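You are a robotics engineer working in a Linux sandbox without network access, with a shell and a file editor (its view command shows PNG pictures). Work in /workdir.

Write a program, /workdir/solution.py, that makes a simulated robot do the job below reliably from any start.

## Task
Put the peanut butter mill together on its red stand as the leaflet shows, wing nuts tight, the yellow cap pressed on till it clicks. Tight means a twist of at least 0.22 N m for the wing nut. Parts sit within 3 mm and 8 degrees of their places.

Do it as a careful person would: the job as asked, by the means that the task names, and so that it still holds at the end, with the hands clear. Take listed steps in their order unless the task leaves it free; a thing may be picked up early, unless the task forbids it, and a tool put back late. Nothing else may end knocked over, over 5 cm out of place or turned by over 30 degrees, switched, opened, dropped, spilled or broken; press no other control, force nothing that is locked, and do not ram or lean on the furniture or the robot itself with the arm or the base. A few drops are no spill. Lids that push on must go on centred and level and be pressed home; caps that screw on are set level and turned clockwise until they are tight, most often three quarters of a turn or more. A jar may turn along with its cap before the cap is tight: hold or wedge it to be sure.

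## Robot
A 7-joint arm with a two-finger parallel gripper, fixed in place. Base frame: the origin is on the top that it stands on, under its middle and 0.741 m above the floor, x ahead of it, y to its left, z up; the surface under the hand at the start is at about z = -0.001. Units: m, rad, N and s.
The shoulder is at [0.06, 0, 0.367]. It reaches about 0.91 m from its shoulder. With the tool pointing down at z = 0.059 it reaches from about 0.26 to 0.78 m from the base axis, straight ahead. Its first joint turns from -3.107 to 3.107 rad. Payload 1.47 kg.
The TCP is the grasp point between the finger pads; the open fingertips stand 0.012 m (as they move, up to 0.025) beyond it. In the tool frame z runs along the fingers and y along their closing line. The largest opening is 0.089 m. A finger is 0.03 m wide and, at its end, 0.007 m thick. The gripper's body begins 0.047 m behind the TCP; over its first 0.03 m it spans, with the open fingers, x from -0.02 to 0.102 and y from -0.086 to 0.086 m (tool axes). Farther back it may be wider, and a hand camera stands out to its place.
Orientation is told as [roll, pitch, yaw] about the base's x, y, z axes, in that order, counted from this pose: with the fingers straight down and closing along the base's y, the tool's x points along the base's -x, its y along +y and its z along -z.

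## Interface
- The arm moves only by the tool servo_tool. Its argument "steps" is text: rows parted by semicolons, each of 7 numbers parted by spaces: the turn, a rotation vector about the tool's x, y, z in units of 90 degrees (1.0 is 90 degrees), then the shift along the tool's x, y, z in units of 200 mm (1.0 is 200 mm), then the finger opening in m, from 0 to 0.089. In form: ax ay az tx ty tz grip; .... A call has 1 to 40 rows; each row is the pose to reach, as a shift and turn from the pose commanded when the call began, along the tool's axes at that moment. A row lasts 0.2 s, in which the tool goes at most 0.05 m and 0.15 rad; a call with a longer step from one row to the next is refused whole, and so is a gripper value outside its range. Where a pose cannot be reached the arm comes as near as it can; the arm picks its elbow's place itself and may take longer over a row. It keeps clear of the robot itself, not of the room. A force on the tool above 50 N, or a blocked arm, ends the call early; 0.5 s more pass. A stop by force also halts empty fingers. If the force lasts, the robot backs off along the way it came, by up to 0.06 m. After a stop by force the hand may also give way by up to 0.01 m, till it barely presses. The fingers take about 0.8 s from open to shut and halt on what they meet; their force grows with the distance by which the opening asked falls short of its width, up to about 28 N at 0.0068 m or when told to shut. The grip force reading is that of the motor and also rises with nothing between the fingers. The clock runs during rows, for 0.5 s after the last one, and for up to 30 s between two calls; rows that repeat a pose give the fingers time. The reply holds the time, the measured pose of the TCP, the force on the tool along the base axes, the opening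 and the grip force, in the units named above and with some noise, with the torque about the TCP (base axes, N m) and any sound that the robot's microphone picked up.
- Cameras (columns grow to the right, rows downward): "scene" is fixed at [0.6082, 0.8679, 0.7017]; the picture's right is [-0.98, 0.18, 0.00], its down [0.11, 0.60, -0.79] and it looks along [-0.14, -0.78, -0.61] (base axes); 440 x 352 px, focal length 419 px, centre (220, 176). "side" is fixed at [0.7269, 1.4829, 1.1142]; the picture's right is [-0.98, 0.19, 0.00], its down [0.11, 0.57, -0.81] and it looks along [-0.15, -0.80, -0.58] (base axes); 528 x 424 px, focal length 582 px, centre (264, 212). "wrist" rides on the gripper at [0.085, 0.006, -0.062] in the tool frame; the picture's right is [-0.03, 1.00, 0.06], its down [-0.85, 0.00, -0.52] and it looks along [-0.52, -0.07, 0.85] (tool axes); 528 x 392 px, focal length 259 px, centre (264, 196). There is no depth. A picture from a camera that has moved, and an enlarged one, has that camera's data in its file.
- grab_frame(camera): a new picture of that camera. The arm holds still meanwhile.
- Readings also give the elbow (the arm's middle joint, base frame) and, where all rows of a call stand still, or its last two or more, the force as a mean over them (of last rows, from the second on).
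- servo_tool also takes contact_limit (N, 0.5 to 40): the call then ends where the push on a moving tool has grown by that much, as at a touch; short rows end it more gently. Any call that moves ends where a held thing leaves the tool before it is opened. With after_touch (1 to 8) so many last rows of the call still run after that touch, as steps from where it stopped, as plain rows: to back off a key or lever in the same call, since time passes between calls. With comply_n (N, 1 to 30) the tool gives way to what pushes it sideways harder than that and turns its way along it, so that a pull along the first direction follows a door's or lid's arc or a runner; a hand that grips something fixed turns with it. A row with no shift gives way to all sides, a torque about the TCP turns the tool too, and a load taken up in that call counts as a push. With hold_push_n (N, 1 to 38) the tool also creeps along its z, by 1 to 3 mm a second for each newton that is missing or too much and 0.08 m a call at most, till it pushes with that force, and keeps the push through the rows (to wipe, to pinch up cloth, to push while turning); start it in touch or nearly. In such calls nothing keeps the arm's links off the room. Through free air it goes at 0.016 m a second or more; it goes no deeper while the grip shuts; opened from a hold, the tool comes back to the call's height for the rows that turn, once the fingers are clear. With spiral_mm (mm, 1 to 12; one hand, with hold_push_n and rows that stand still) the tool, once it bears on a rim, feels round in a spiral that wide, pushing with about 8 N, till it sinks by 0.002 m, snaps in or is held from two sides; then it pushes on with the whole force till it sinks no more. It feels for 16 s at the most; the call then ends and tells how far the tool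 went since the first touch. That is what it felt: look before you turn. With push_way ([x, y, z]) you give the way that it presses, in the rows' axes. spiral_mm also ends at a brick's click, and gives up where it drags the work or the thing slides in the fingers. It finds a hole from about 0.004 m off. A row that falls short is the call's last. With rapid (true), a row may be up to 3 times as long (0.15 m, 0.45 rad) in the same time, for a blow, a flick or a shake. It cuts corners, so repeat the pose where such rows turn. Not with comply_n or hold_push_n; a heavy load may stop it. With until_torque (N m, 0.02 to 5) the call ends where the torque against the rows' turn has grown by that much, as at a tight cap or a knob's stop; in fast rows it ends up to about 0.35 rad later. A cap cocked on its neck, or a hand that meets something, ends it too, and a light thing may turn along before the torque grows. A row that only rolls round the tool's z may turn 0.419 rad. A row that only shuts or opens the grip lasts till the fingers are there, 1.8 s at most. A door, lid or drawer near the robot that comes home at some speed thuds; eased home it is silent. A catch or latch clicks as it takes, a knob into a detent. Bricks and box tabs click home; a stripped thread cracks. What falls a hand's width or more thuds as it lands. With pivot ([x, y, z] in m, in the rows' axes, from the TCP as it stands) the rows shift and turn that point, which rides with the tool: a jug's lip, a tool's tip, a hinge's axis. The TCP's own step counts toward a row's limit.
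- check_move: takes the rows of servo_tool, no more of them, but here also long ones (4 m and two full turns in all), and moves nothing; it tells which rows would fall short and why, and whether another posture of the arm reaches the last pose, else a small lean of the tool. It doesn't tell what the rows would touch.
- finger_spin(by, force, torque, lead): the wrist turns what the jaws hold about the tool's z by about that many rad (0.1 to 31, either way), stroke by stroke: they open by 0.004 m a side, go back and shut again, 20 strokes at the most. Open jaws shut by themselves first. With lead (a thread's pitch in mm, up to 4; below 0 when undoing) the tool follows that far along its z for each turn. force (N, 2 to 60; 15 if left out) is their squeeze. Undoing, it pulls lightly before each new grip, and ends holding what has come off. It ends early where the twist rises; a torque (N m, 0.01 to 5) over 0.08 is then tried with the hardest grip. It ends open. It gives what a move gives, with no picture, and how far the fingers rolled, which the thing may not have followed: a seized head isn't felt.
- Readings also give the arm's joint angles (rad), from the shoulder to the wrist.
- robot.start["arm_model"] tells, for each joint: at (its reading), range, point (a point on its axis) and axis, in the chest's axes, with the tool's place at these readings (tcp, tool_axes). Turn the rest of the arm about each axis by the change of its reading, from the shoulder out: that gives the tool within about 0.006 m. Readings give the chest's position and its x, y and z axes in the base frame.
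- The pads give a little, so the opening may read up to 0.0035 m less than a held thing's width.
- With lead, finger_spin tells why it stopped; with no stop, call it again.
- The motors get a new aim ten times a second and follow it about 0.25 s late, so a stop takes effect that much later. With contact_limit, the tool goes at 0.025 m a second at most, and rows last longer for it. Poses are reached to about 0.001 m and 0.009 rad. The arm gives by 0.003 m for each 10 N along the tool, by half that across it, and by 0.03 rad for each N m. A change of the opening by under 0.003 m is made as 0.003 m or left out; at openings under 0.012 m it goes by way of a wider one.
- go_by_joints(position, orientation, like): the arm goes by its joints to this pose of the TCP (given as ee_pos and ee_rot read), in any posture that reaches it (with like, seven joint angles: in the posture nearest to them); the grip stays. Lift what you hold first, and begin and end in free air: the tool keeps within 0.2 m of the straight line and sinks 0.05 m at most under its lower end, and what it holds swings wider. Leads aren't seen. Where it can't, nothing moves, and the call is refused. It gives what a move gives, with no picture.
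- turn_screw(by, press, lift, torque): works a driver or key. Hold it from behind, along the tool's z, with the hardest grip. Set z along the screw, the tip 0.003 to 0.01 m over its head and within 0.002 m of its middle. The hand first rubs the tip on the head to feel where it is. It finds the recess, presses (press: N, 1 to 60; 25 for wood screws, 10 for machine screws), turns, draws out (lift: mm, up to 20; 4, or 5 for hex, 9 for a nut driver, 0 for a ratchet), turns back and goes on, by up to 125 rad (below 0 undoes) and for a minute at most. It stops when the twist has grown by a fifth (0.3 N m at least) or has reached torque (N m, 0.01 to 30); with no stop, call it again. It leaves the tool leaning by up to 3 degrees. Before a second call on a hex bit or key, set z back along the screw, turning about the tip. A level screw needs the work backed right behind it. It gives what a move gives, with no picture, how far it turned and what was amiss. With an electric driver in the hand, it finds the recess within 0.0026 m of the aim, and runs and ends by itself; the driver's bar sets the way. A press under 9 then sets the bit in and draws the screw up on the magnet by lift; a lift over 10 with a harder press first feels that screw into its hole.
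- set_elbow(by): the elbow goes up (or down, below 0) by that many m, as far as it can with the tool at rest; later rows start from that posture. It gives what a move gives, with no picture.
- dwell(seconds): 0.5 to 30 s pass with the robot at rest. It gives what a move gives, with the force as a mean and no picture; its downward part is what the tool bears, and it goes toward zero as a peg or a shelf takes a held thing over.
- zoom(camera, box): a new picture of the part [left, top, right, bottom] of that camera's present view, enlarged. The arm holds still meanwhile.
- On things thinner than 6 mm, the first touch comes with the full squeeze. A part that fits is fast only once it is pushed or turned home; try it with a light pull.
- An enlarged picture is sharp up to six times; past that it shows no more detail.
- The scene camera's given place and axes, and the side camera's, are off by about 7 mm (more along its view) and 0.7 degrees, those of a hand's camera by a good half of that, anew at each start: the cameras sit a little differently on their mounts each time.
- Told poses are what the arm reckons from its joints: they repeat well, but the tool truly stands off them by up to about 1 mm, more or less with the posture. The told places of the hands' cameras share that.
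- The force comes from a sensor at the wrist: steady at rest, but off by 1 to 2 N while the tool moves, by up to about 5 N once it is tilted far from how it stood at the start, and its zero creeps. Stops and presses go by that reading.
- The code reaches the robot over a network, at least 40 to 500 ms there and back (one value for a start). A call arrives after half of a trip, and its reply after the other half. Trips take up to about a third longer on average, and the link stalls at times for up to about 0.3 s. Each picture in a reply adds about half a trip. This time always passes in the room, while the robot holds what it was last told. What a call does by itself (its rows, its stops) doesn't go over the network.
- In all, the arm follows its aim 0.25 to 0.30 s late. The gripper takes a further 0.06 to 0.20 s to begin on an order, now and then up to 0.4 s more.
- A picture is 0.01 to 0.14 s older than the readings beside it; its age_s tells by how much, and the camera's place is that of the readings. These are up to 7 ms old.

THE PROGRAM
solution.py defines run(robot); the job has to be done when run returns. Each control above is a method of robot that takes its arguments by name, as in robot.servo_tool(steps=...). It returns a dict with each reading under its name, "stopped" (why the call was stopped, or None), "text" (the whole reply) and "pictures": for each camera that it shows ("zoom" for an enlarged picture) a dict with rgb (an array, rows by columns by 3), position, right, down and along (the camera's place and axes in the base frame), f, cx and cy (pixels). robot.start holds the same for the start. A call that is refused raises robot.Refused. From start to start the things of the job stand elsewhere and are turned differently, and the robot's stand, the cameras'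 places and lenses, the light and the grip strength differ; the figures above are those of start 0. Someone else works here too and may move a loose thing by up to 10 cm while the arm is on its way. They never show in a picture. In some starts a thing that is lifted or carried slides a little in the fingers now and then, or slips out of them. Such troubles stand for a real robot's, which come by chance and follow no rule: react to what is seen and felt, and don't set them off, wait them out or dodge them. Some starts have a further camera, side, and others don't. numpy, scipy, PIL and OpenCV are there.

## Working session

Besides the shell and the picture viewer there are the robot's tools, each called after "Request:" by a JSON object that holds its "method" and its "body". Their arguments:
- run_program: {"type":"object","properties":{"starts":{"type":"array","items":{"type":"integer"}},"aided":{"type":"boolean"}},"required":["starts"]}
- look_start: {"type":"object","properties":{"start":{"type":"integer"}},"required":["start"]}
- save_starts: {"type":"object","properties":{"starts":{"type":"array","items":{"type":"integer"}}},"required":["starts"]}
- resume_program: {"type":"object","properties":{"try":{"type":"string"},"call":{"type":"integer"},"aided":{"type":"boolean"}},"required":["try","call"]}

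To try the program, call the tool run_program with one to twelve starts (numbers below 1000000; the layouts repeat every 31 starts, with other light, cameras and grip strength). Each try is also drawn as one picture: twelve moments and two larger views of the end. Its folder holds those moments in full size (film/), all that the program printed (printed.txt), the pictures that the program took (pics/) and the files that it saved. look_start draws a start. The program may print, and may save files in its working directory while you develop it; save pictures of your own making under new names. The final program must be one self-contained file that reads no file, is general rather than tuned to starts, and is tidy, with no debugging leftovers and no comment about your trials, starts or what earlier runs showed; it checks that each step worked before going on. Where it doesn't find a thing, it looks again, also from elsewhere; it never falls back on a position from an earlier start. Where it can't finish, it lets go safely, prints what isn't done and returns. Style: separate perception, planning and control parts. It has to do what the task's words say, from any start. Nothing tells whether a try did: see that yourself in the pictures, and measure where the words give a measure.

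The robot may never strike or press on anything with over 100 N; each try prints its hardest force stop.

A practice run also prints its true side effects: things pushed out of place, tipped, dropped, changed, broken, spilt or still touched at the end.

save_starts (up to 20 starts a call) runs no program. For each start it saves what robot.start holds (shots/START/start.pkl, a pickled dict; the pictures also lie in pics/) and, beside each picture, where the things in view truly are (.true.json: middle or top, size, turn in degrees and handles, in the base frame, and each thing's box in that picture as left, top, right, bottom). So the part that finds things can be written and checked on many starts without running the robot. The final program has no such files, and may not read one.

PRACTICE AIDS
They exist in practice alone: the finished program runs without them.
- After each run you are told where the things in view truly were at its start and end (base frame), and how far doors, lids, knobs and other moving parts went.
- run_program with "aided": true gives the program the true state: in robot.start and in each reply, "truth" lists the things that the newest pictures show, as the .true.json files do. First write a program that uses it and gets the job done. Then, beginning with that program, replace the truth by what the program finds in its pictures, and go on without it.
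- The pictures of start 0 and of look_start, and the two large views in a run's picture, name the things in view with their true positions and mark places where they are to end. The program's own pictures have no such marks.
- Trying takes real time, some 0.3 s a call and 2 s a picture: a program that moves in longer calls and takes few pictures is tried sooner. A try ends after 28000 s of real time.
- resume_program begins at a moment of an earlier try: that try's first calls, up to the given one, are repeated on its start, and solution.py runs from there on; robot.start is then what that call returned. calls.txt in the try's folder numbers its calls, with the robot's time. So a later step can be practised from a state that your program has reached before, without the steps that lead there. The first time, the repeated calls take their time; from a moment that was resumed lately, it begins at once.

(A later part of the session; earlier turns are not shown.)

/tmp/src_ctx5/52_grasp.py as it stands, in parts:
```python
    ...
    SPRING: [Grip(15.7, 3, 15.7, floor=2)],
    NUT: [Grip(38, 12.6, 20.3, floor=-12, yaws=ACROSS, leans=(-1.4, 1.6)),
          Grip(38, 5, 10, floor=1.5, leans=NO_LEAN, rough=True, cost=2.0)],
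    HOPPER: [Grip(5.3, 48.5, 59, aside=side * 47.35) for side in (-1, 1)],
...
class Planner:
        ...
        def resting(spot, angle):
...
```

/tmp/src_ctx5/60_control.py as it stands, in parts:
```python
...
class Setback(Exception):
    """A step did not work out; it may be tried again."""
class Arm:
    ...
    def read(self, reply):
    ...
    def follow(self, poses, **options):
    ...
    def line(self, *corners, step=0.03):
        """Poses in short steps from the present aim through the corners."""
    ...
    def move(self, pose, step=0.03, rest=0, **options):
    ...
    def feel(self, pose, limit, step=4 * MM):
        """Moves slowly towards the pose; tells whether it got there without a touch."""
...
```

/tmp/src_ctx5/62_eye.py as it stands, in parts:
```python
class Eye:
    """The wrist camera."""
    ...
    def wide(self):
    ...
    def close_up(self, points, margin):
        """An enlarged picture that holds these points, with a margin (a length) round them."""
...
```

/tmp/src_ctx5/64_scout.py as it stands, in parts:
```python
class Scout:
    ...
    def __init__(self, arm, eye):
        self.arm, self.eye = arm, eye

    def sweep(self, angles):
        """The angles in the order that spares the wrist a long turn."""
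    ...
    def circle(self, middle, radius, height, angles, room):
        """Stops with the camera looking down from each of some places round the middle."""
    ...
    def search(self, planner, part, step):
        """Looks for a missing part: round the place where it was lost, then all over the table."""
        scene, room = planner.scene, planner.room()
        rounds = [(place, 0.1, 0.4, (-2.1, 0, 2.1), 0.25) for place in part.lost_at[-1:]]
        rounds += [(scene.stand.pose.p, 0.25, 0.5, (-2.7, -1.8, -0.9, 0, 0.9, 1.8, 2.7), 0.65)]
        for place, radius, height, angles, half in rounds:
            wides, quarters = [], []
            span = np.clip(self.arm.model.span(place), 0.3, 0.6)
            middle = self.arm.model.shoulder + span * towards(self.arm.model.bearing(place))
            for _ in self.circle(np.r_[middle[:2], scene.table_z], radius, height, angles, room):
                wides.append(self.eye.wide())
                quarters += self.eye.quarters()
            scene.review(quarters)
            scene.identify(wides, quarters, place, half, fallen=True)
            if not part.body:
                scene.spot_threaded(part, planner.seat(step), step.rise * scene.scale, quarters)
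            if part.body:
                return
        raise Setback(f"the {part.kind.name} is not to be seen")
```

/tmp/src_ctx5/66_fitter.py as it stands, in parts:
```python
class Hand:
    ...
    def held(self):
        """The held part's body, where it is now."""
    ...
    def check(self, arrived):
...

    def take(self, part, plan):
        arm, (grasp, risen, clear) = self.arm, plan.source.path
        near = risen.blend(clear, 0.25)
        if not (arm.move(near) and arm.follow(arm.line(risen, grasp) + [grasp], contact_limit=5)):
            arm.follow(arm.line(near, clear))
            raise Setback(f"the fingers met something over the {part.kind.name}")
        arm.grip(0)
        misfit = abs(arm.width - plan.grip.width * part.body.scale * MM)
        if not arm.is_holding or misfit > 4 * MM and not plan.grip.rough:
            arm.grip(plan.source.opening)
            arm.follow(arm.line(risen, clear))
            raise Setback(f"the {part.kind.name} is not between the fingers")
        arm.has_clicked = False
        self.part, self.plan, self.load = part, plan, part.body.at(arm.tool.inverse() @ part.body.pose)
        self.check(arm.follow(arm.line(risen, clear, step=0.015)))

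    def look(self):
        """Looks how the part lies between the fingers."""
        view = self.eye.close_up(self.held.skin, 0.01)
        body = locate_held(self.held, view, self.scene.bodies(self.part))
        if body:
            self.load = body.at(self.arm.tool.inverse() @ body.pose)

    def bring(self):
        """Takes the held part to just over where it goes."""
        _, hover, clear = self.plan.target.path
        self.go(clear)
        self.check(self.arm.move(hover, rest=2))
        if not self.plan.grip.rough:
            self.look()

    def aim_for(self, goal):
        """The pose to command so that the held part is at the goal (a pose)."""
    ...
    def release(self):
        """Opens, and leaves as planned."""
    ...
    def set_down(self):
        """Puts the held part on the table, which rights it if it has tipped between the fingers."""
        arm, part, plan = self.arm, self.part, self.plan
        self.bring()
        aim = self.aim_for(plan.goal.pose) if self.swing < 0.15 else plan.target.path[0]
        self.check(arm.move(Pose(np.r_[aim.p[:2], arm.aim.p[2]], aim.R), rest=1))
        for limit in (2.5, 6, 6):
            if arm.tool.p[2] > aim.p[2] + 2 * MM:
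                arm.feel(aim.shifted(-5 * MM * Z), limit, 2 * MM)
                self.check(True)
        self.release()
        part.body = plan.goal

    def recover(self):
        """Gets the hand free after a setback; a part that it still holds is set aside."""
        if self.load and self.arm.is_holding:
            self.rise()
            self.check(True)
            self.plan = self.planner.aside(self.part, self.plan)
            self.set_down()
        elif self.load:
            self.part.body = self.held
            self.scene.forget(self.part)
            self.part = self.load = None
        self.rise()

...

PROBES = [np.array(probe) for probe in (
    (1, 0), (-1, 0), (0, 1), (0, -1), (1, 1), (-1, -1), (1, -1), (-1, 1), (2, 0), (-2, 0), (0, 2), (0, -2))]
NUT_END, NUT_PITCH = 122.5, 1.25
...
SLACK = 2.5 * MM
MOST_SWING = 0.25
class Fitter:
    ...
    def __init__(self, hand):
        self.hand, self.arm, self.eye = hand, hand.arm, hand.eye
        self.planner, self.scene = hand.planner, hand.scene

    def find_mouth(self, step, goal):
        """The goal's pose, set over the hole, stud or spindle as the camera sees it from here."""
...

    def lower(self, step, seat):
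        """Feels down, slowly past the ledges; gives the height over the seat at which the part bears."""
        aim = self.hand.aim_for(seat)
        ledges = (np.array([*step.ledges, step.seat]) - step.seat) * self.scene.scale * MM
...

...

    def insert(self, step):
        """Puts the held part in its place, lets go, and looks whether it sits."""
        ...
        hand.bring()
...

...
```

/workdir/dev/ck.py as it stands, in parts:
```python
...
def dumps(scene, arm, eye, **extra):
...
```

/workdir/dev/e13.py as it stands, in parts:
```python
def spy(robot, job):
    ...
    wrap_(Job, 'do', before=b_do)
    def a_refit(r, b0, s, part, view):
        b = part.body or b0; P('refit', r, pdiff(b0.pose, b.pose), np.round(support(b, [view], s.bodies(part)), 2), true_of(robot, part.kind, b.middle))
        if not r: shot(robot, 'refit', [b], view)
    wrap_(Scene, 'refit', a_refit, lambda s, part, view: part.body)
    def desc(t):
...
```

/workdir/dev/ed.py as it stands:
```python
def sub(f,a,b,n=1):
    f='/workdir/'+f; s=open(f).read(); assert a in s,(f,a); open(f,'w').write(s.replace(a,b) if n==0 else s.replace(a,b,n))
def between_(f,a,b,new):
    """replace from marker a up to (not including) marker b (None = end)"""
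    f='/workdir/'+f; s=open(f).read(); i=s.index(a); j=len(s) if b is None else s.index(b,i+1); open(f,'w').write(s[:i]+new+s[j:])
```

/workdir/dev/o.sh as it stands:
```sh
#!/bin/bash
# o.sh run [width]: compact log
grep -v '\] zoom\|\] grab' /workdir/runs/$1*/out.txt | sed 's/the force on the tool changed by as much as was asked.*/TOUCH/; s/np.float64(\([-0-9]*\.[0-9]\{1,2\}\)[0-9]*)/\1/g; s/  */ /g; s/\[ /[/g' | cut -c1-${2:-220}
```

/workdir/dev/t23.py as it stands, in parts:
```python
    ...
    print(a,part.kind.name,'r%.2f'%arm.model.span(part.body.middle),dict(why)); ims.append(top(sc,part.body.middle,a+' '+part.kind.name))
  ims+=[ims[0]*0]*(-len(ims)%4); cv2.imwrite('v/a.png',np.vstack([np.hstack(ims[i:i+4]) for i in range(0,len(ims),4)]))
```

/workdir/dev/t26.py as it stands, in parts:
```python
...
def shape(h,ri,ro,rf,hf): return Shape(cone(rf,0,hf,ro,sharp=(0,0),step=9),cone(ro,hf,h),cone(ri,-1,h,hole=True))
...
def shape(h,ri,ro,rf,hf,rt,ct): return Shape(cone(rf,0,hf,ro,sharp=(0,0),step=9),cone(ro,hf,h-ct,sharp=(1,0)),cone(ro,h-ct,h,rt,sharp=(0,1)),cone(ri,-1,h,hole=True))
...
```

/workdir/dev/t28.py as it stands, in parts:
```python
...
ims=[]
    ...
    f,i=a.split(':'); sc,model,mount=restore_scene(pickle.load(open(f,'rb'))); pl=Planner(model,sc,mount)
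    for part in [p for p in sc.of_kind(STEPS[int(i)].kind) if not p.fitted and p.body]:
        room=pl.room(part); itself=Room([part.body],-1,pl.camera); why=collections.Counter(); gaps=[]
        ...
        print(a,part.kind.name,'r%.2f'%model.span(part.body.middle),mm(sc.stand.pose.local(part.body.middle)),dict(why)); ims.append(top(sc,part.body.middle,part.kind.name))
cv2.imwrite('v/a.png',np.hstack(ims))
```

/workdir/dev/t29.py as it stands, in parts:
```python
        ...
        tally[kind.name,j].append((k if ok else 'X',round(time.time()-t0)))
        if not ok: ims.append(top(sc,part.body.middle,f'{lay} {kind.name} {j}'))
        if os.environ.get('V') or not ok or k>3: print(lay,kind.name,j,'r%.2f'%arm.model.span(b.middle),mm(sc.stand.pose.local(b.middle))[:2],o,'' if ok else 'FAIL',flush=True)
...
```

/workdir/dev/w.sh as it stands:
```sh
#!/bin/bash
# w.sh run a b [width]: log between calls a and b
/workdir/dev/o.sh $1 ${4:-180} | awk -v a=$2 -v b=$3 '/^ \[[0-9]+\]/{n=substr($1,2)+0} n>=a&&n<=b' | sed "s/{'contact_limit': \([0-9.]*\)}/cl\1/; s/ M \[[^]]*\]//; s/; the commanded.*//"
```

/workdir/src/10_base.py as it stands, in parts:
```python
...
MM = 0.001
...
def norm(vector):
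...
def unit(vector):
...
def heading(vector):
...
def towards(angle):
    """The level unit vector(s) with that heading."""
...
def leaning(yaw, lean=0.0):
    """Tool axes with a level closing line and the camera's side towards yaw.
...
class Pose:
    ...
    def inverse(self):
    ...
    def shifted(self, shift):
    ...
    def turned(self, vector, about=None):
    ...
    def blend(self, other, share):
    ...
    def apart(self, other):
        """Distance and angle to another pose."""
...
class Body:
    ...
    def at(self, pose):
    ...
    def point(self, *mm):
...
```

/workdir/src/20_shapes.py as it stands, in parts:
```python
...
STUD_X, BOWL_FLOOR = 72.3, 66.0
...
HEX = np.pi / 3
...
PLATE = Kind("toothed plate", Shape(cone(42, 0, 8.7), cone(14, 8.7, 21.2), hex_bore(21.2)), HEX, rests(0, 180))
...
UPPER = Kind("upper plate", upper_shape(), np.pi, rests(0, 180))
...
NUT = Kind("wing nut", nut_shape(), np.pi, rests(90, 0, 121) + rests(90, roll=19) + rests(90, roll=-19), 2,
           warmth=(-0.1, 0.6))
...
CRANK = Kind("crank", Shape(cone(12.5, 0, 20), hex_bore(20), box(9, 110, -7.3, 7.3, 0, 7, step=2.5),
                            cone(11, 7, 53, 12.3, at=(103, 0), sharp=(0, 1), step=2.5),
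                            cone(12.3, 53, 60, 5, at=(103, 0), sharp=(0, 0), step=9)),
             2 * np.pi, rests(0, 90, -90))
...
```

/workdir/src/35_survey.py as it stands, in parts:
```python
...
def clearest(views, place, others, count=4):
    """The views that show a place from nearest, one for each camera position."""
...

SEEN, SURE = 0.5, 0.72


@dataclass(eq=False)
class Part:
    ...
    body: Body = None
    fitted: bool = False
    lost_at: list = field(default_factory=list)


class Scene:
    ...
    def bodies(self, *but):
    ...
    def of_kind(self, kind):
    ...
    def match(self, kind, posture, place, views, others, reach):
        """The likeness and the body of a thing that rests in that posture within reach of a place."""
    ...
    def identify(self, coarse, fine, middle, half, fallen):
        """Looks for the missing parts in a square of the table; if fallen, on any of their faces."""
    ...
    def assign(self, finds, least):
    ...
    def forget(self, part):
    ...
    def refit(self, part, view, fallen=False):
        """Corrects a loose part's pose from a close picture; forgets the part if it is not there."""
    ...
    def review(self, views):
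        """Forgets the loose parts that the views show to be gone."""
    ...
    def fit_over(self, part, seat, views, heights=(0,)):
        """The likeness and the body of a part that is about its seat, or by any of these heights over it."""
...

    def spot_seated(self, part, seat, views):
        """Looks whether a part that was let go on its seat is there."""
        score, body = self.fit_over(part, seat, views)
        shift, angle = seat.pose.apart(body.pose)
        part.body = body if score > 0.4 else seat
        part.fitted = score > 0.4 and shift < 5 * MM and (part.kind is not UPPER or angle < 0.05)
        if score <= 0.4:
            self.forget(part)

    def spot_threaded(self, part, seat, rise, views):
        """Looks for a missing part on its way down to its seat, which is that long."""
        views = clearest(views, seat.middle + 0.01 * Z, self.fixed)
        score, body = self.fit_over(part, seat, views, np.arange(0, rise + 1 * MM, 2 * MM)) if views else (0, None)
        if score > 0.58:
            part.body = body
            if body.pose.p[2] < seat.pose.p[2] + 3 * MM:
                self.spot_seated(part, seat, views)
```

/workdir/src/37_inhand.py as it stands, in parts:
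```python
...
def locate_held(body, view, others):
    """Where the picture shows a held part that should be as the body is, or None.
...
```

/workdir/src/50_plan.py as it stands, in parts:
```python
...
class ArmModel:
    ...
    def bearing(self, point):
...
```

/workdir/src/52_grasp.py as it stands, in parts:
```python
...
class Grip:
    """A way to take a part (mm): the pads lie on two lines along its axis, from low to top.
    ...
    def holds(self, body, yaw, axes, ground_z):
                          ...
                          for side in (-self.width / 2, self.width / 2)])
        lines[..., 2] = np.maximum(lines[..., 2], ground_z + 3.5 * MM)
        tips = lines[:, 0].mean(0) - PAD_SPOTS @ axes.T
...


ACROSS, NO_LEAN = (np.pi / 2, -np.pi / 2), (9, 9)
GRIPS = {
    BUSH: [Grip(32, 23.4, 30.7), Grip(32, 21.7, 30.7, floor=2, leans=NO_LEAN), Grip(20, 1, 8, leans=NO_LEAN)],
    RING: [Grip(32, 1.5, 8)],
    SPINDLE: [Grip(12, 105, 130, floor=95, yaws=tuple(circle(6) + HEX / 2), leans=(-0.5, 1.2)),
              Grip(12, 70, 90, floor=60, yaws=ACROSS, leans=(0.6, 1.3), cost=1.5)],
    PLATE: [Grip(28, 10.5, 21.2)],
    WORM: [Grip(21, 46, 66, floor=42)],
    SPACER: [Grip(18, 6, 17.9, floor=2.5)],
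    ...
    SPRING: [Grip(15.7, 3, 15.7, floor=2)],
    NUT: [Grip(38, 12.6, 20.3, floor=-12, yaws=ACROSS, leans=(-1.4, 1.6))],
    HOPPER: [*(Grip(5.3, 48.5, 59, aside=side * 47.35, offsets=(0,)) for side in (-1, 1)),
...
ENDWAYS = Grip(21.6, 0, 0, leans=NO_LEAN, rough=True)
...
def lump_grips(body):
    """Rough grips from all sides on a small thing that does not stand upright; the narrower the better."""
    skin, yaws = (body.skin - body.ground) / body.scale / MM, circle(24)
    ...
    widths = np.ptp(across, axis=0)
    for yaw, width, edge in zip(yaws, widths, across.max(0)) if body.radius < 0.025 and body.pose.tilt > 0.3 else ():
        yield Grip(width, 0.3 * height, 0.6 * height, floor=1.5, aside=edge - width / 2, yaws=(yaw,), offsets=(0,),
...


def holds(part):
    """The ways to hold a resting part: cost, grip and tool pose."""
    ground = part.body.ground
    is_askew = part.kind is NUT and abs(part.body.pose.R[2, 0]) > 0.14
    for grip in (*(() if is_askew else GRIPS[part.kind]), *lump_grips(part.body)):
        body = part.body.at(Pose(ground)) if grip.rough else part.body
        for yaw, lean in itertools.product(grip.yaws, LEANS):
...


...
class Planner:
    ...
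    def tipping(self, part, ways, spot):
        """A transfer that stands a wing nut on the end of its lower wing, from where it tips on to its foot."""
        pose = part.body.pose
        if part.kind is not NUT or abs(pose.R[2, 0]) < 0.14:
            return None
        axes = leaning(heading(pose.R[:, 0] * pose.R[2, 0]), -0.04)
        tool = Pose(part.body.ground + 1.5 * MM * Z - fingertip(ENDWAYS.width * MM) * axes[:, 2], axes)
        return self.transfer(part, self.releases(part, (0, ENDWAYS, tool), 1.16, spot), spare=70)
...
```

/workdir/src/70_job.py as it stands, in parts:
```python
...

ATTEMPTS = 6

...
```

```bash
cd /workdir && sed -i 's/ground_z + 3.5 \* MM)/ground_z + 3.55 * MM)/' src/52_grasp.py && export OMP_NUM_THREADS=1 OPENBLAS_NUM_THREADS=1; (python3 dev/t29.py 2 10 > /tmp/o2 2>&1 &  python3 dev/t29.py 3 5 near > /tmp/o3 2>&1; wait); cut -c1-200 /tmp/o2 /tmp/o3
```

```text
6 blue spring 1 r0.34 [ 19.5 -78.2] g nut[w38 l1.10 y-130 c0.5 > l-0.47 y0 c0.0 =1.6] FAIL
3 wing nut 3 r0.31 [ 12.2 -80.7]  FAIL
13 crank 2 r0.69 [ 90.8 134.2]  FAIL
15 spindle 0 r0.58 [-83.6 123.1] pacer[w18 l0.00 y3 c0.0 > l0.00 y0 c0.0 =0.0] FAIL
13 feed worm 1 r0.42 [-111.2  -33.6]  FAIL
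21 spindle 0 r0.50 [-78.6 -72.2]  FAIL
14 wing nut 2 r0.52 [-101.2   14.4]  FAIL
17 spindle 0 r0.53 [-118.5   33.1] plate[w28 l0.00 y0 c0.0 > l0.00 y0 c0.1 =0.4] FAIL
7 hopper 1 r0.72 [-362.8   20.1]  FAIL
1 wing nut 0 r0.30 [ 30.2 -73.7]  FAIL
brass bush 1 1/5s 1/4s 1/3s 0/1s 1/2s 1/3s 0/1s 0/0s 1/3s 1/3s
brass bush 2 1/3s 2/5s 2/5s 1/3s 1/2s 2/4s 2/4s 1/4s 2/5s 1/3s
white ring 1 2/4s 2/3s 1/3s 1/3s 2/3s 1/2s 1/1s 2/3s 2/4s 1/2s
spindle 0 0/0s 0/1s 1/1s X/2s X/0s 1/0s X/2s 0/0s 0/0s 0/0s
feed worm 1 1/1s 1/2s 1/1s X/1s 1/1s 2/2s 1/1s 2/1s 2/2s 1/1s
black spacer 1 2/4s 1/5s 1/4s 1/5s 2/4s 1/3s 2/5s 1/4s 1/3s 2/4s
blue spring 1 X/6s 2/6s 1/2s 1/3s 1/2s 2/3s 2/8s 2/4s 1/2s 1/2s
wing nut 0 0/0s 2/3s 2/2s 2/4s 2/2s 2/2s 2/2s X/3s 0/1s 2/2s
wing nut 2 3/4s 2/1s 2/1s 2/1s X/1s 2/1s 3/3s 2/1s 2/1s 2/2s
wing nut 3 1/1s X/2s 2/2s 1/1s 2/2s 2/3s 1/1s 1/1s 2/1s 1/1s
wing nut 4 2/2s 2/2s 1/1s 2/4s 2/2s 2/2s 1/1s 1/1s 1/1s 1/1s
hopper 1 0/1s 0/2s 0/2s 0/1s 0/1s 1/3s X/2s 0/1s 0/1s 0/1s
hopper 2 1/2s 1/2s 1/3s 2/12s 1/2s 1/2s 1/4s 1/4s 1/3s 1/3s
crank 1 1/1s 1/1s 1/1s 1/1s 2/2s 1/1s 1/2s 1/1s 1/1s 2/2s
crank 2 1/1s 1/2s X/1s 2/2s 1/1s 1/1s 1/1s 2/2s 1/1s 1/2s
yellow cap 1 2/6s 2/4s 2/5s 2/2s 2/3s 1/2s 2/2s 1/2s 1/1s 1/2s
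yellow cap 2 2/3s 3/5s 2/4s 3/3s 2/2s 3/4s 2/2s 2/3s 3/3s 3/7s
14 spindle 0 r0.45 [-52.1 -90.6] plate[w28 l0.00 y5 c0.0 > l0.00 y0 c0.0 =0.4]g nut[w38 l-0.20 y22 c0.7 > l0.95 y92 c0.3 =2.4]plate[w28 l0.00 y0 c0.0 > l0.00 y0 c0.0 =0.3]plate[w28 l0.00 y0 c0.0 > l0.
13 wing nut 3 r0.62 [93.8 -2.6] crank[w15 l0.00 y74 c0.0 > l0.00 y0 c0.0 =0.5] FAIL
6 wing nut 3 r0.47 [-101.2  -25.8]  FAIL
11 feed worm 1 r0.51 [-111.8   -3.5]  FAIL
22 crank 1 r0.58 [-76.5  52.8]  FAIL
25 wing nut 1 r0.55 [  22.8 -104.7]  FAIL
Traceback (most recent call last):
  File "/workdir/dev/t29.py", line 10, in <module>
    lay=int(rng.integers(31)); arm,sc,pl,part=upto(lay,i); was=part.body.middle
                                                               ^^^^^^^^^^^^^^^^
AttributeError: 'NoneType' object has no attribute 'middle'
```

```bash
cd /workdir && python3 - <<'E'
exec(open('dev/ed.py').read())
sub('dev/t29.py','was=part.body.middle','was=(part.body or sc.stand).middle')
sub('dev/t29.py','        if not ok: ims.append(','        if not ok: pickle.dump(dumps(sc,arm,Eye(arm.robot,arm)),open(f"/tmp/fail_{args[0]}_{len(ims)}_{i}.pkl","wb")); ims.append(')
sub('dev/t28.py','cv2.imwrite(\'v/a.png\',np.hstack(ims))',"ims+=[ims[0]*0]*(-len(ims)%4); cv2.imwrite('v/a.png',np.vstack([np.hstack(ims[i:i+4]) for i in range(0,len(ims),4)]))")
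sub('dev/t28.py','if not p.fitted and p.body]','if not p.fitted and p.body][:1]')
E
export OMP_NUM_THREADS=1 OPENBLAS_NUM_THREADS=1; rm -f /tmp/fail*; (K=nut python3 dev/t29.py 4 8 near > /tmp/o2 2>&1 &  python3 dev/t29.py 3 4 near > /tmp/o3 2>&1; wait); grep -h "X/" /tmp/o2 /tmp/o3; python3 dev/t28.py $(ls /tmp/fail* | head -12 | sed 's/.*_\([0-9]*\).pkl/&:\1/') | cut -c10-
```

```text
wing nut 1 X/4s X/2s 0/0s 0/0s X/1s X/1s 0/1s 0/0s
spindle 0 X/11s 1/1s 0/0s 1/0s
feed worm 1 1/1s 1/1s X/1s 1/1s
wing nut 1 0/0s 0/0s 0/1s X/0s
wing nut 3 X/6s X/2s 2/2s 2/2s
crank 1 2/2s 1/1s X/1s 1/1s
_3_0_2.pkl:2 spindle r0.45 [-52.1 -90.6  10.2] {'room': 60, 'ik': 71}
_3_1_11.pkl:11 wing nut r0.62 [93.8 -2.6  7.9] {'room': 200, 'ik': 64}
_3_2_11.pkl:11 wing nut r0.47 [-101.2  -25.8    8.2] {'room': 234, 'ik': 29, 'path': 1}
_3_3_4.pkl:4 feed worm r0.51 [-111.8   -3.5   15.9] {'room': 36, 'self': 30}
_3_4_13.pkl:13 crank r0.58 [-76.5  52.8  11.9] {'self': 24, 'room': 46, 'ik': 42}
_3_5_11.pkl:11 wing nut r0.55 [  22.8 -104.7   10. ] {'room': 57, 'ik': 9}
_4_0_11.pkl:11 wing nut r0.34 [ 95.7 -11.3  10.6] {'room': 27, 'ik': 39}
_4_1_11.pkl:11 wing nut r0.28 [ 64.3 -83.   10.6] {'room': 66}
_4_2_11.pkl:11 wing nut r0.52 [-102.2   44.    10.2] {'room': 60, 'ik': 6}
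_4_3_11.pkl:11 wing nut r0.27 [104.5 -21.9  10.2] {'room': 66}
```

View /workdir/v/a.png

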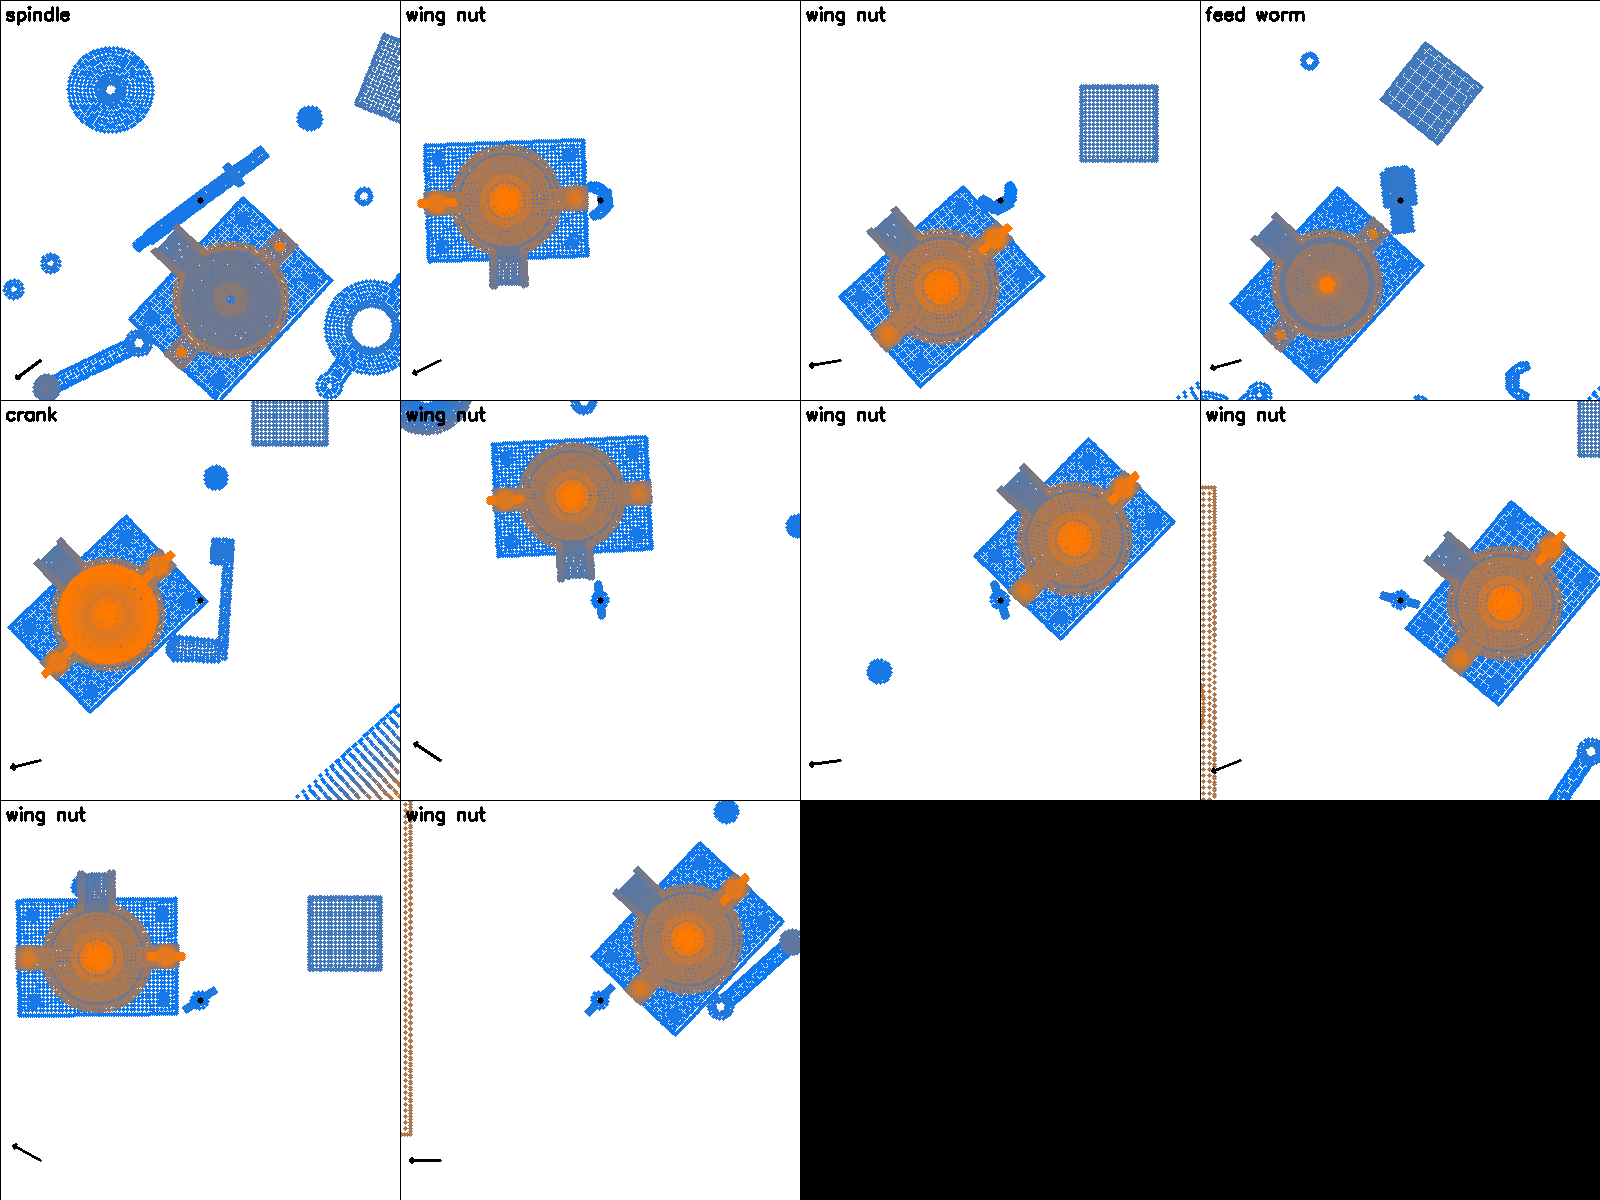

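```bash
cd /workdir && dev/w.sh 025_start53 230 262 | cut -c1-140 | grep -v "^ .*servo t[0-9]* \["; echo; dev/w.sh 025_start53 262 322 | grep -v '^ \[' | cut -c1-120 | awk '!/^gap/ || NR%3==0'; echo;  dev/w.sh 025_start92 254 318 | grep -v '^ \[' | cut -c1-120 | awk '!/^gap/ || NR%3==0'
```

```text
 [230] go_by t341 [306.1 242.9 103.6] F [0.1 -0.2 -0.8] w 66.0 0.1 
refit True [0.7 -0. 0. ] [0. 0. -0.1] [0.84 0.8 ] d[0.9 0.1 1.3] yaw -131.0 tilt 0
take [l0.67 y-85 c0.3 > l0.67 y-63 c0.6 =1.8] w52
 [233] servo t344 cl5 [306.8 243.2 33.7] F [0.3 -0.3 -0.7] w 66.0 0.1 
 [236] go_by t349 [529.6 138.7 311.1] F [0.3 -0.3 -5.7] w 48.8 20.6 
inhand True [-1.9 0.6 -2.9] [0. 4.6 0.1] [0.82 0.86] d[0.9 0.1 0.5] yaw -137.0 tilt 5
host [-0. 0. 0.] [0.88 0.49]
 [241] servo t362 cl5 [532. 138.7 141.8] F [-1.3 -0.3 -4. ] w 48.8 20.1 stopped in row 40: TOUCH
gap 10.5 [0.2 -0.5] d[0.1 0.2 1. ] yaw -137.0 tilt 1
inhand True [0.2 -0.2 0. ] [0. 0. -0.3] [0.81 0.68] d[0.1 -0.2 0.3] yaw -137.0 tilt 1
 [245] servo t367 cl5 [532.2 138.8 142.4] F [-1.6 -0.3 -4.5] w 48.8 20.4 stopped in row 3: TOUCH
gap 11.1 [-0.9 -0.4] d[0.1 -0.1 0.4] yaw -137.0 tilt 1
 [248] servo t371 cl5 [531.8 138.8 142.5] F [-1.2 -0.2 -4.5] w 49.1 20.2 stopped in row 3: TOUCH
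gap 11.2 [-0.1 -0.2] d[0.3 0.8 0.3] yaw -136.0 tilt 2
 [251] servo t374 cl5 [532.2 138.6 142.4] F [-0.8 -0.2 -4.1] w 49.1 19.5 stopped in row 3: TOUCH
gap 11.1 [0.3 -0.4] d[-0. 0. 0.4] yaw -137.0 tilt 2
 [254] servo t377 cl5 [531.5 138.8 141.7] F [-0.3 -0.4 -4. ] w 49.1 19.9 stopped in row 3: TOUCH
gap 10.3 [0.7 0. ] d[0.6 0.7 0.1] yaw -137.0 tilt 2
 [257] servo t380 cl5 [531.9 138.9 142.3] F [-0.3 -3. -4.3] w 49.1 20.0 stopped in row 3: TOUCH
gap 11.0 [0.1 -1. ] d[0.2 0.6 0.5] yaw -137.0 tilt 1
inhand True [0.2 -0.1 0. ] [0. 0. -0.1] [0.8 0.68] d[0.7 0.2 0.8] yaw -137.0 tilt 1
 [261] servo t385 cl5 [532.3 137.9 142.9] F [-0.9 0. -3.9] w 49.1 20.2 stopped in row 3: TOUCH
gap 11.6 [0.4 0.3] d[-0.1 0.4 -0.1] yaw -137.0 tilt 1

gap 11.6 [-0.6 0.4] d[-0.2 0.2 -0.1] yaw -137.0 tilt 2
inhand True [-0.3 0. 0. ] [-0. 0. 0.] [0.78 0.67] d[0.8 -0.1 0.4] yaw -137.0 tilt 1
gap 10.8 [-1.9 0.1] d[0.1 0.4 0.7] yaw -137.0 tilt 1
gap 11.2 [-0.3 0.9] d[0.6 -0.2 0.3] yaw -137.0 tilt 0
PRINT Setback: the upper plate does not go down to its seat.
inhand True [0.8 -0.6 -1.4] [0. -0. -0.3] [0.86 0.84] d[0.7 -0.4 0.9] yaw -47.0 tilt 5
===== 7 upper plate call 299
refit True [-0.3 0.1 0. ] [0. 0. -0.] [0.87 0.85] d[0.6 -0.3 1.3] yaw -47.0 tilt 0
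take [l0.67 y13 c0.0 > l0.67 y-48 c0.5 =1.3] w52
 REFUSED go_by_joints it found no way there; nothing moved
inhand True [0.2 0.1 0. ] [-0. 0. 0.] [0.8 0.8] d[0.2 -0.3 1.3] yaw -137.0 tilt 0
host [0.3 -0.3 0. ] [0.87 0.5 ]
gap 0.3 [0.2 0. ] d[0.2 0.1 1.2] yaw -137.0 tilt 0
seated True [1.1 0.5 0. ] [0. 0. -0.3] [0.79 0.91] d[1.4 0.8 1.5] yaw -137.0 tilt 0
===== 8 blue spring call 319
refit True [0.2 0.6 0. ] [0. 0. 0.] [0.88 1. ] d[0.9 -0.1 1.6] yaw -138.0 tilt 0
take [l0.00 y1 c0.3 > l0.00 y-6 c0.6 =1.1] w15.7

inhand True [3.1 0. -1.5] [-0. 0. -0.] [0.7 1. ] d[1. -1.1 2. ] yaw 143.0 tilt 0
host [-0.5 0.9 0. ] [0.88 0.1 ]
gap 27.8 [0.2 0.2] d[1.9 -0.8 1.7] yaw 142.0 tilt 0
inhand True [-0. 0.1 0. ] [-0. 0. 0.] [0.68 1. ] d[2. -0.7 1.4] yaw 142.0 tilt 0
gap 27.5 [0.9 0.3] d[1.3 -0.9 2. ] yaw 142.0 tilt 1
gap 27.7 [0.2 -0.2] d[2. -0.4 1.8] yaw 142.0 tilt 1
inhand True [3.3 0.1 -2.6] [0. 0. -0.] [0.7 0.93] d[4.4 -3.3 3.7] yaw 142.0 tilt 1
inhand True [0.2 -0.1 0. ] [0. -0. -0.] [0.7 0.94] d[4.8 -2.3 4. ] yaw 142.0 tilt 1
gap 24.7 [1.3 -0.1] d[4.8 -2.5 4.8] yaw 142.0 tilt 2
inhand True [-0. -0.2 0. ] [0. -0. 0.] [0.75 0.94] d[4.2 -2.6 4.1] yaw 142.0 tilt 3
gap 24.5 [1.5 -0.5] d[3.7 -3.1 5. ] yaw 142.0 tilt 4
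inhand True [0.6 0.1 0. ] [-0. 0. -0.] [0.71 1. ] d[4.5 -3.5 4.6] yaw 142.0 tilt 5
PRINT Setback: the blue spring does not go down to its seat.
```

```bash
cd /workdir && python3 - <<'E'
exec(open('dev/ed.py').read())
f='src/52_grasp.py'
sub(f,'WORM: [Grip(21, 46, 66, floor=42)],','WORM: [Grip(21, 46, 66, floor=42), Grip(33, 12, 34, floor=4, leans=NO_LEAN, cost=2.0)],')
sub(f,'''leans=(-1.4, 1.6))],''','''leans=(-1.4, 1.6)),
          Grip(17, 3, 10.8, floor=1.5, yaws=(0, np.pi), cost=1.0)],''')
sub(f,'''    """Rough grips from all sides on a small thing that does not stand upright; the narrower the better."""''','''    """Rough grips from all sides; the narrower the better."""''')
sub(f,' if body.radius < 0.025 and body.pose.tilt > 0.3 else ():',':')
between_(f,'    ground = part.body.ground\n','        body = part.body.at(Pose(ground))','''    ground, pose = part.body.ground, part.body.pose
    grips = [] if is_askew(part) else GRIPS[part.kind]
    if part.kind is NUT or part.body.radius < 0.025 and pose.tilt > 0.3:
        grips = [*grips, *lump_grips(part.body)]
    for grip in grips:
''')
sub(f,'def holds(part):','''def is_askew(part):
    """Whether it is a wing nut that lies with one wing on the table; a grip on its wings would flip it."""
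    return part.kind is NUT and abs(part.body.pose.R[2, 0]) > 0.14


def holds(part):''')
sub(f,'''        pose = part.body.pose
        if part.kind is not NUT or abs(pose.R[2, 0]) < 0.14:
            return None
        axes = leaning(heading(pose.R[:, 0] * pose.R[2, 0]), -0.04)
''','''        if not is_askew(part):
            return None
        wings = part.body.pose.R[:, 0]
        axes = leaning(heading(wings * wings[2]), -0.04)
''')

f='src/35_survey.py'
between_(f,'    def spot_seated(',None,'''    def spot_seated(self, part, seat, views):
        """Looks whether a part that was let go on its seat is there; forgets it if not."""
        score, body = self.fit_over(part, seat, views)
        shift, angle = seat.pose.apart(body.pose)
        part.fitted = score > 0.4 and shift < 4 * MM and (part.kind is not UPPER or angle < 0.05)
        part.body = body
        if not part.fitted:
            self.forget(part)

    def spot_threaded(self, part, seat, rise, views):
        """Looks for a missing part on its way down to its seat, which is that long."""
        views = clearest(views, seat.middle + 0.01 * Z, self.fixed)
        score, body = self.fit_over(part, seat, views, np.arange(0, rise + 1 * MM, 2 * MM)) if views else (0, None)
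        if score > 0.58:
            part.body = body
            if seat.pose.apart(body.pose)[0] < 3.5 * MM:
                self.spot_seated(part, seat, views)

    def spot_on_mill(self, part, views):
        """Looks for a missing small part on the level faces of the stand and of what is fitted to it."""
        def has(kind):
            return self.of_kind(kind)[0].fitted

        finds, top = [], 106.8 if has(UPPER) else 96.7 if has(PLATE) else BOWL_FLOOR
        places = [*(towards(circle(12)) * [62, 46, 0] + 10 * Z), *(towards(circle(7)) * 32 + top * Z)]
        for place in (self.stand.point(*place) for place in places if part.kind.shape.radius < SMALL):
            if near := clearest(views, place, self.bodies()):
                finds += [(*self.match(part.kind, posture, place, near, self.bodies(), 0.024), part.kind)
                          for posture in part.kind.postures]
        self.assign(finds, 0.6)


''')
sub(f,'SEEN, SURE = 0.5, 0.72\n','SEEN, SURE = 0.5, 0.72\nSMALL = 0.025\n')
sub(f,'    fitted: bool = False\n','    fitted: bool = False\n    misses: int = 0\n')
sub('src/52_grasp.py','part.body.radius < 0.025','part.body.radius < SMALL')

f='src/64_scout.py'
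sub(f,'''        self.arm, self.eye = arm, eye
''','''        self.arm, self.eye = arm, eye
        self.variations = itertools.cycle(((1.0, 1.0, 0.0), (1.3, 0.85, 0.4), (0.6, 1.1, -0.4)))
''')
between_(f,'        for place, radius, height, angles, half in rounds:','        raise Setback(f"the {part.kind.name} is not to be seen")','''        wider, higher, further = next(self.variations)
        for place, radius, height, angles, half in rounds:
            wides, quarters = [], []
            span = np.clip(self.arm.model.span(place), 0.3, 0.6)
            middle = self.arm.model.shoulder + span * towards(self.arm.model.bearing(place))
            for _ in self.circle(np.r_[middle[:2], scene.table_z], wider * radius, higher * height,
                                 np.add(angles, further), room):
                wides.append(self.eye.wide())
                quarters += self.eye.quarters()
            scene.review(quarters)
            scene.spot_threaded(part, planner.seat(step), step.rise * scene.scale, quarters)
            scene.identify(wides, quarters, place, half, fallen=True)
            if not part.body:
                scene.spot_on_mill(part, quarters)
            if part.body:
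                return
''')

f='src/66_fitter.py'
between_(f,'    def take(','        arm.has_clicked = False','''    def miss(self, part, plan, what):
        """Backs out of a grasp that has failed; after two in a row the part is looked for anew."""
        _, risen, clear = plan.source.path
        self.arm.grip(plan.source.opening)
        self.arm.follow(self.arm.line(risen, clear) if self.arm.tool.p[2] < risen.p[2] else self.arm.line(clear))
        part.misses += 1
        if part.misses % 2 == 0:
            self.scene.forget(part)
        raise Setback(what)

    def take(self, part, plan):
        arm, (grasp, risen, clear) = self.arm, plan.source.path
        if not (arm.move(risen.blend(clear, 0.25)) and arm.follow(arm.line(risen, grasp) + [grasp], contact_limit=5)):
            self.miss(part, plan, f"the fingers met something over the {part.kind.name}")
        arm.grip(0)
        misfit = abs(arm.width - plan.grip.width * part.body.scale * MM)
        if not arm.is_holding or misfit > 4 * MM and not plan.grip.rough:
            self.miss(part, plan, f"the {part.kind.name} is not between the fingers")
        part.misses = 0
''')
between_(f,'    def look(','    def bring(','''    def look(self, foot=(-np.inf, np.inf)):
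        """Looks how the part lies between the fingers; touch may have told bounds for its foot's height."""
        view = self.eye.close_up(self.held.skin, 0.01)
        body = locate_held(self.held, view, self.scene.bodies(self.part))
        if body:
            sight, z = body.middle - view.pose.p, body.pose.p[2]
            pose = body.pose.shifted(sight / sight[2] * (np.clip(z, *foot) - z))
            self.load = body.at(self.arm.tool.inverse() @ pose)

''')
between_(f,'        for limit in (2.5, 6, 6):','    def recover(','''        self.check(arm.move(aim.shifted(9 * MM * Z), contact_limit=5) or True)
        for limit in (1.5, 6, 6):
            if arm.tool.p[2] > aim.p[2] + 2.5 * MM:
                arm.feel(aim.shifted(-2.5 * MM * Z * (plan.grip is not ENDWAYS)), limit, 1 * MM)
                self.check(True)
        self.release()
        part.body = plan.goal
        if plan.target is not plan.source:
            part.body = part.kind.resting(np.r_[plan.goal.middle[:2], self.scene.table_z], plan.goal.pose.R, plan.goal.scale)
            if not self.scene.refit(part, self.eye.close_up(part.body.skin, 0.025), fallen=plan.goal.pose.tilt > 0.1):
                raise Setback(f"the {part.kind.name} did not stay where it was put")

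''')
sub(f,'        self.check(arm.move(aim.shifted(9 * MM * Z), contact_limit=5) or True)\n','')
between_(f,'    def lower(','    def insert(','''    def ledges(self, step):
        """The heights over the seat at which the part may bear."""
        return (np.array([*step.ledges, step.seat]) - step.seat) * self.scene.scale * MM

    def lower(self, step, seat):
        """Feels down, slowly past the ledges; gives the height over the seat at which the part bears."""
        aim, ledges = self.hand.aim_for(seat), self.ledges(step)
        heights = [self.arm.aim.p[2] - aim.p[2]]
        while heights[-1] > -6 * MM:
            heights.append(heights[-1] - np.clip(np.abs(heights[-1] - ledges).min() / 3, 1 * MM, 5 * MM))
        self.arm.follow([aim.shifted(height * Z) for height in heights[1:]],
                        contact_limit=2.5 if step.kind is NUT else 5)
        self.hand.check(True)
        return self.hand.held.pose.p[2] - seat.p[2]

    def probes(self, step, seat):
        """Poses near the seat to try for a part that bears too early, first the way that it is pushed."""
        push = unit(self.arm.force[:2] - self.free_force[:2]) * (norm(self.arm.force[:2] - self.free_force[:2]) > 1.2)
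        twist = 0.07 if step.kind.period == HEX or step.kind is CRANK else 0.015 if step.kind is UPPER else 0
        poses = [seat.shifted(np.r_[probe, 0] * MM) for probe in sorted(PROBES, key=lambda p: norm(p - push))]
        return poses[:1] + [seat.turned(Z * side * twist) for side in (1, -1) if twist] + poses[1:]

    def work_in(self, step, seat):
        """Lowers the held part until it sits, or only rubs a little over its seat; tells whether it does.

        Where it is caught on a ledge, it is looked at again and tried a little to the side.
        """
        arm, hand, ledges = self.arm, self.hand, self.ledges(step)
        self.free_force = arm.force
        gap = self.lower(step, seat)
        while gap > SLACK:
            ledge, touched = ledges[np.abs(ledges - gap).argmin()], arm.tool.p[2]
            is_caught = abs(ledge - gap) < 7 * MM
            for count, other in enumerate(self.probes(step, seat)):
                if count == 3 and gap < min(0.02, ledges[-2] - 7 * MM):
                    return True
                hand.check(arm.move(Pose(np.r_[arm.aim.p[:2], touched + 2.5 * MM], arm.aim.R), rest=1))
                if is_caught and count % 5 == 0:
                    hand.look(seat.p[2] + ledge + arm.tool.p[2] - touched + np.array([-2, 0.7]) * MM)
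                if hand.swing > MOST_SWING:
                    return False
                aim = hand.aim_for(other)
                hand.check(arm.move(aim.shifted((hand.held.pose.p[2] - seat.p[2]) * Z), rest=1))
                before = hand.held.pose.p[2] - seat.p[2] - 2.5 * MM
                gap = self.lower(step, other)
                if gap < max(SLACK, before - 2 * MM):
                    seat = other
                    break
            else:
                return False
        return True

''')
sub(f,'''PROBES = [np.array(probe) for probe in (
    (1, 0),''','''PROBES = [np.array(probe) for probe in (
    (0, 0), (1, 0),''')
sub(f,'''        self.planner, self.scene = hand.planner, hand.scene
''','''        self.planner, self.scene = hand.planner, hand.scene
        self.free_force = np.zeros(3)
''')
sub('src/70_job.py','ATTEMPTS = 6','ATTEMPTS = 10')
sub('dev/e13.py','def a_refit(r, b0, s, part, view):','def a_refit(r, b0, s, part, view, **k):')
sub('dev/e13.py','a_refit, lambda s, part, view: part.body','a_refit, lambda s, part, view, **k: part.body')
E
grep -n "def set_down" -A22 src/66_fitter.py
```

```text
108:    def set_down(self):
109-        """Puts the held part on the table, which rights it if it has tipped between the fingers."""
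110-        arm, part, plan = self.arm, self.part, self.plan
111-        self.bring()
112-        aim = self.aim_for(plan.goal.pose) if self.swing < 0.15 else plan.target.path[0]
113-        self.check(arm.move(Pose(np.r_[aim.p[:2], arm.aim.p[2]], aim.R), rest=1))
114-        for limit in (1.5, 6, 6):
115-            if arm.tool.p[2] > aim.p[2] + 2.5 * MM:
116-                arm.feel(aim.shifted(-2.5 * MM * Z * (plan.grip is not ENDWAYS)), limit, 1 * MM)
117-                self.check(True)
118-        self.release()
119-        part.body = plan.goal
120-        if plan.target is not plan.source:
121-            part.body = part.kind.resting(np.r_[plan.goal.middle[:2], self.scene.table_z], plan.goal.pose.R, plan.goal.scale)
122-            if not self.scene.refit(part, self.eye.close_up(part.body.skin, 0.025), fallen=plan.goal.pose.tilt > 0.1):
123-                raise Setback(f"the {part.kind.name} did not stay where it was put")
124-
125-    def recover(self):
126-        """Gets the hand free after a setback; a part that it still holds is set aside."""
127-        if self.load and self.arm.is_holding:
128-            self.rise()
129-            self.check(True)
130-            self.plan = self.planner.aside(self.part, self.plan)
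```

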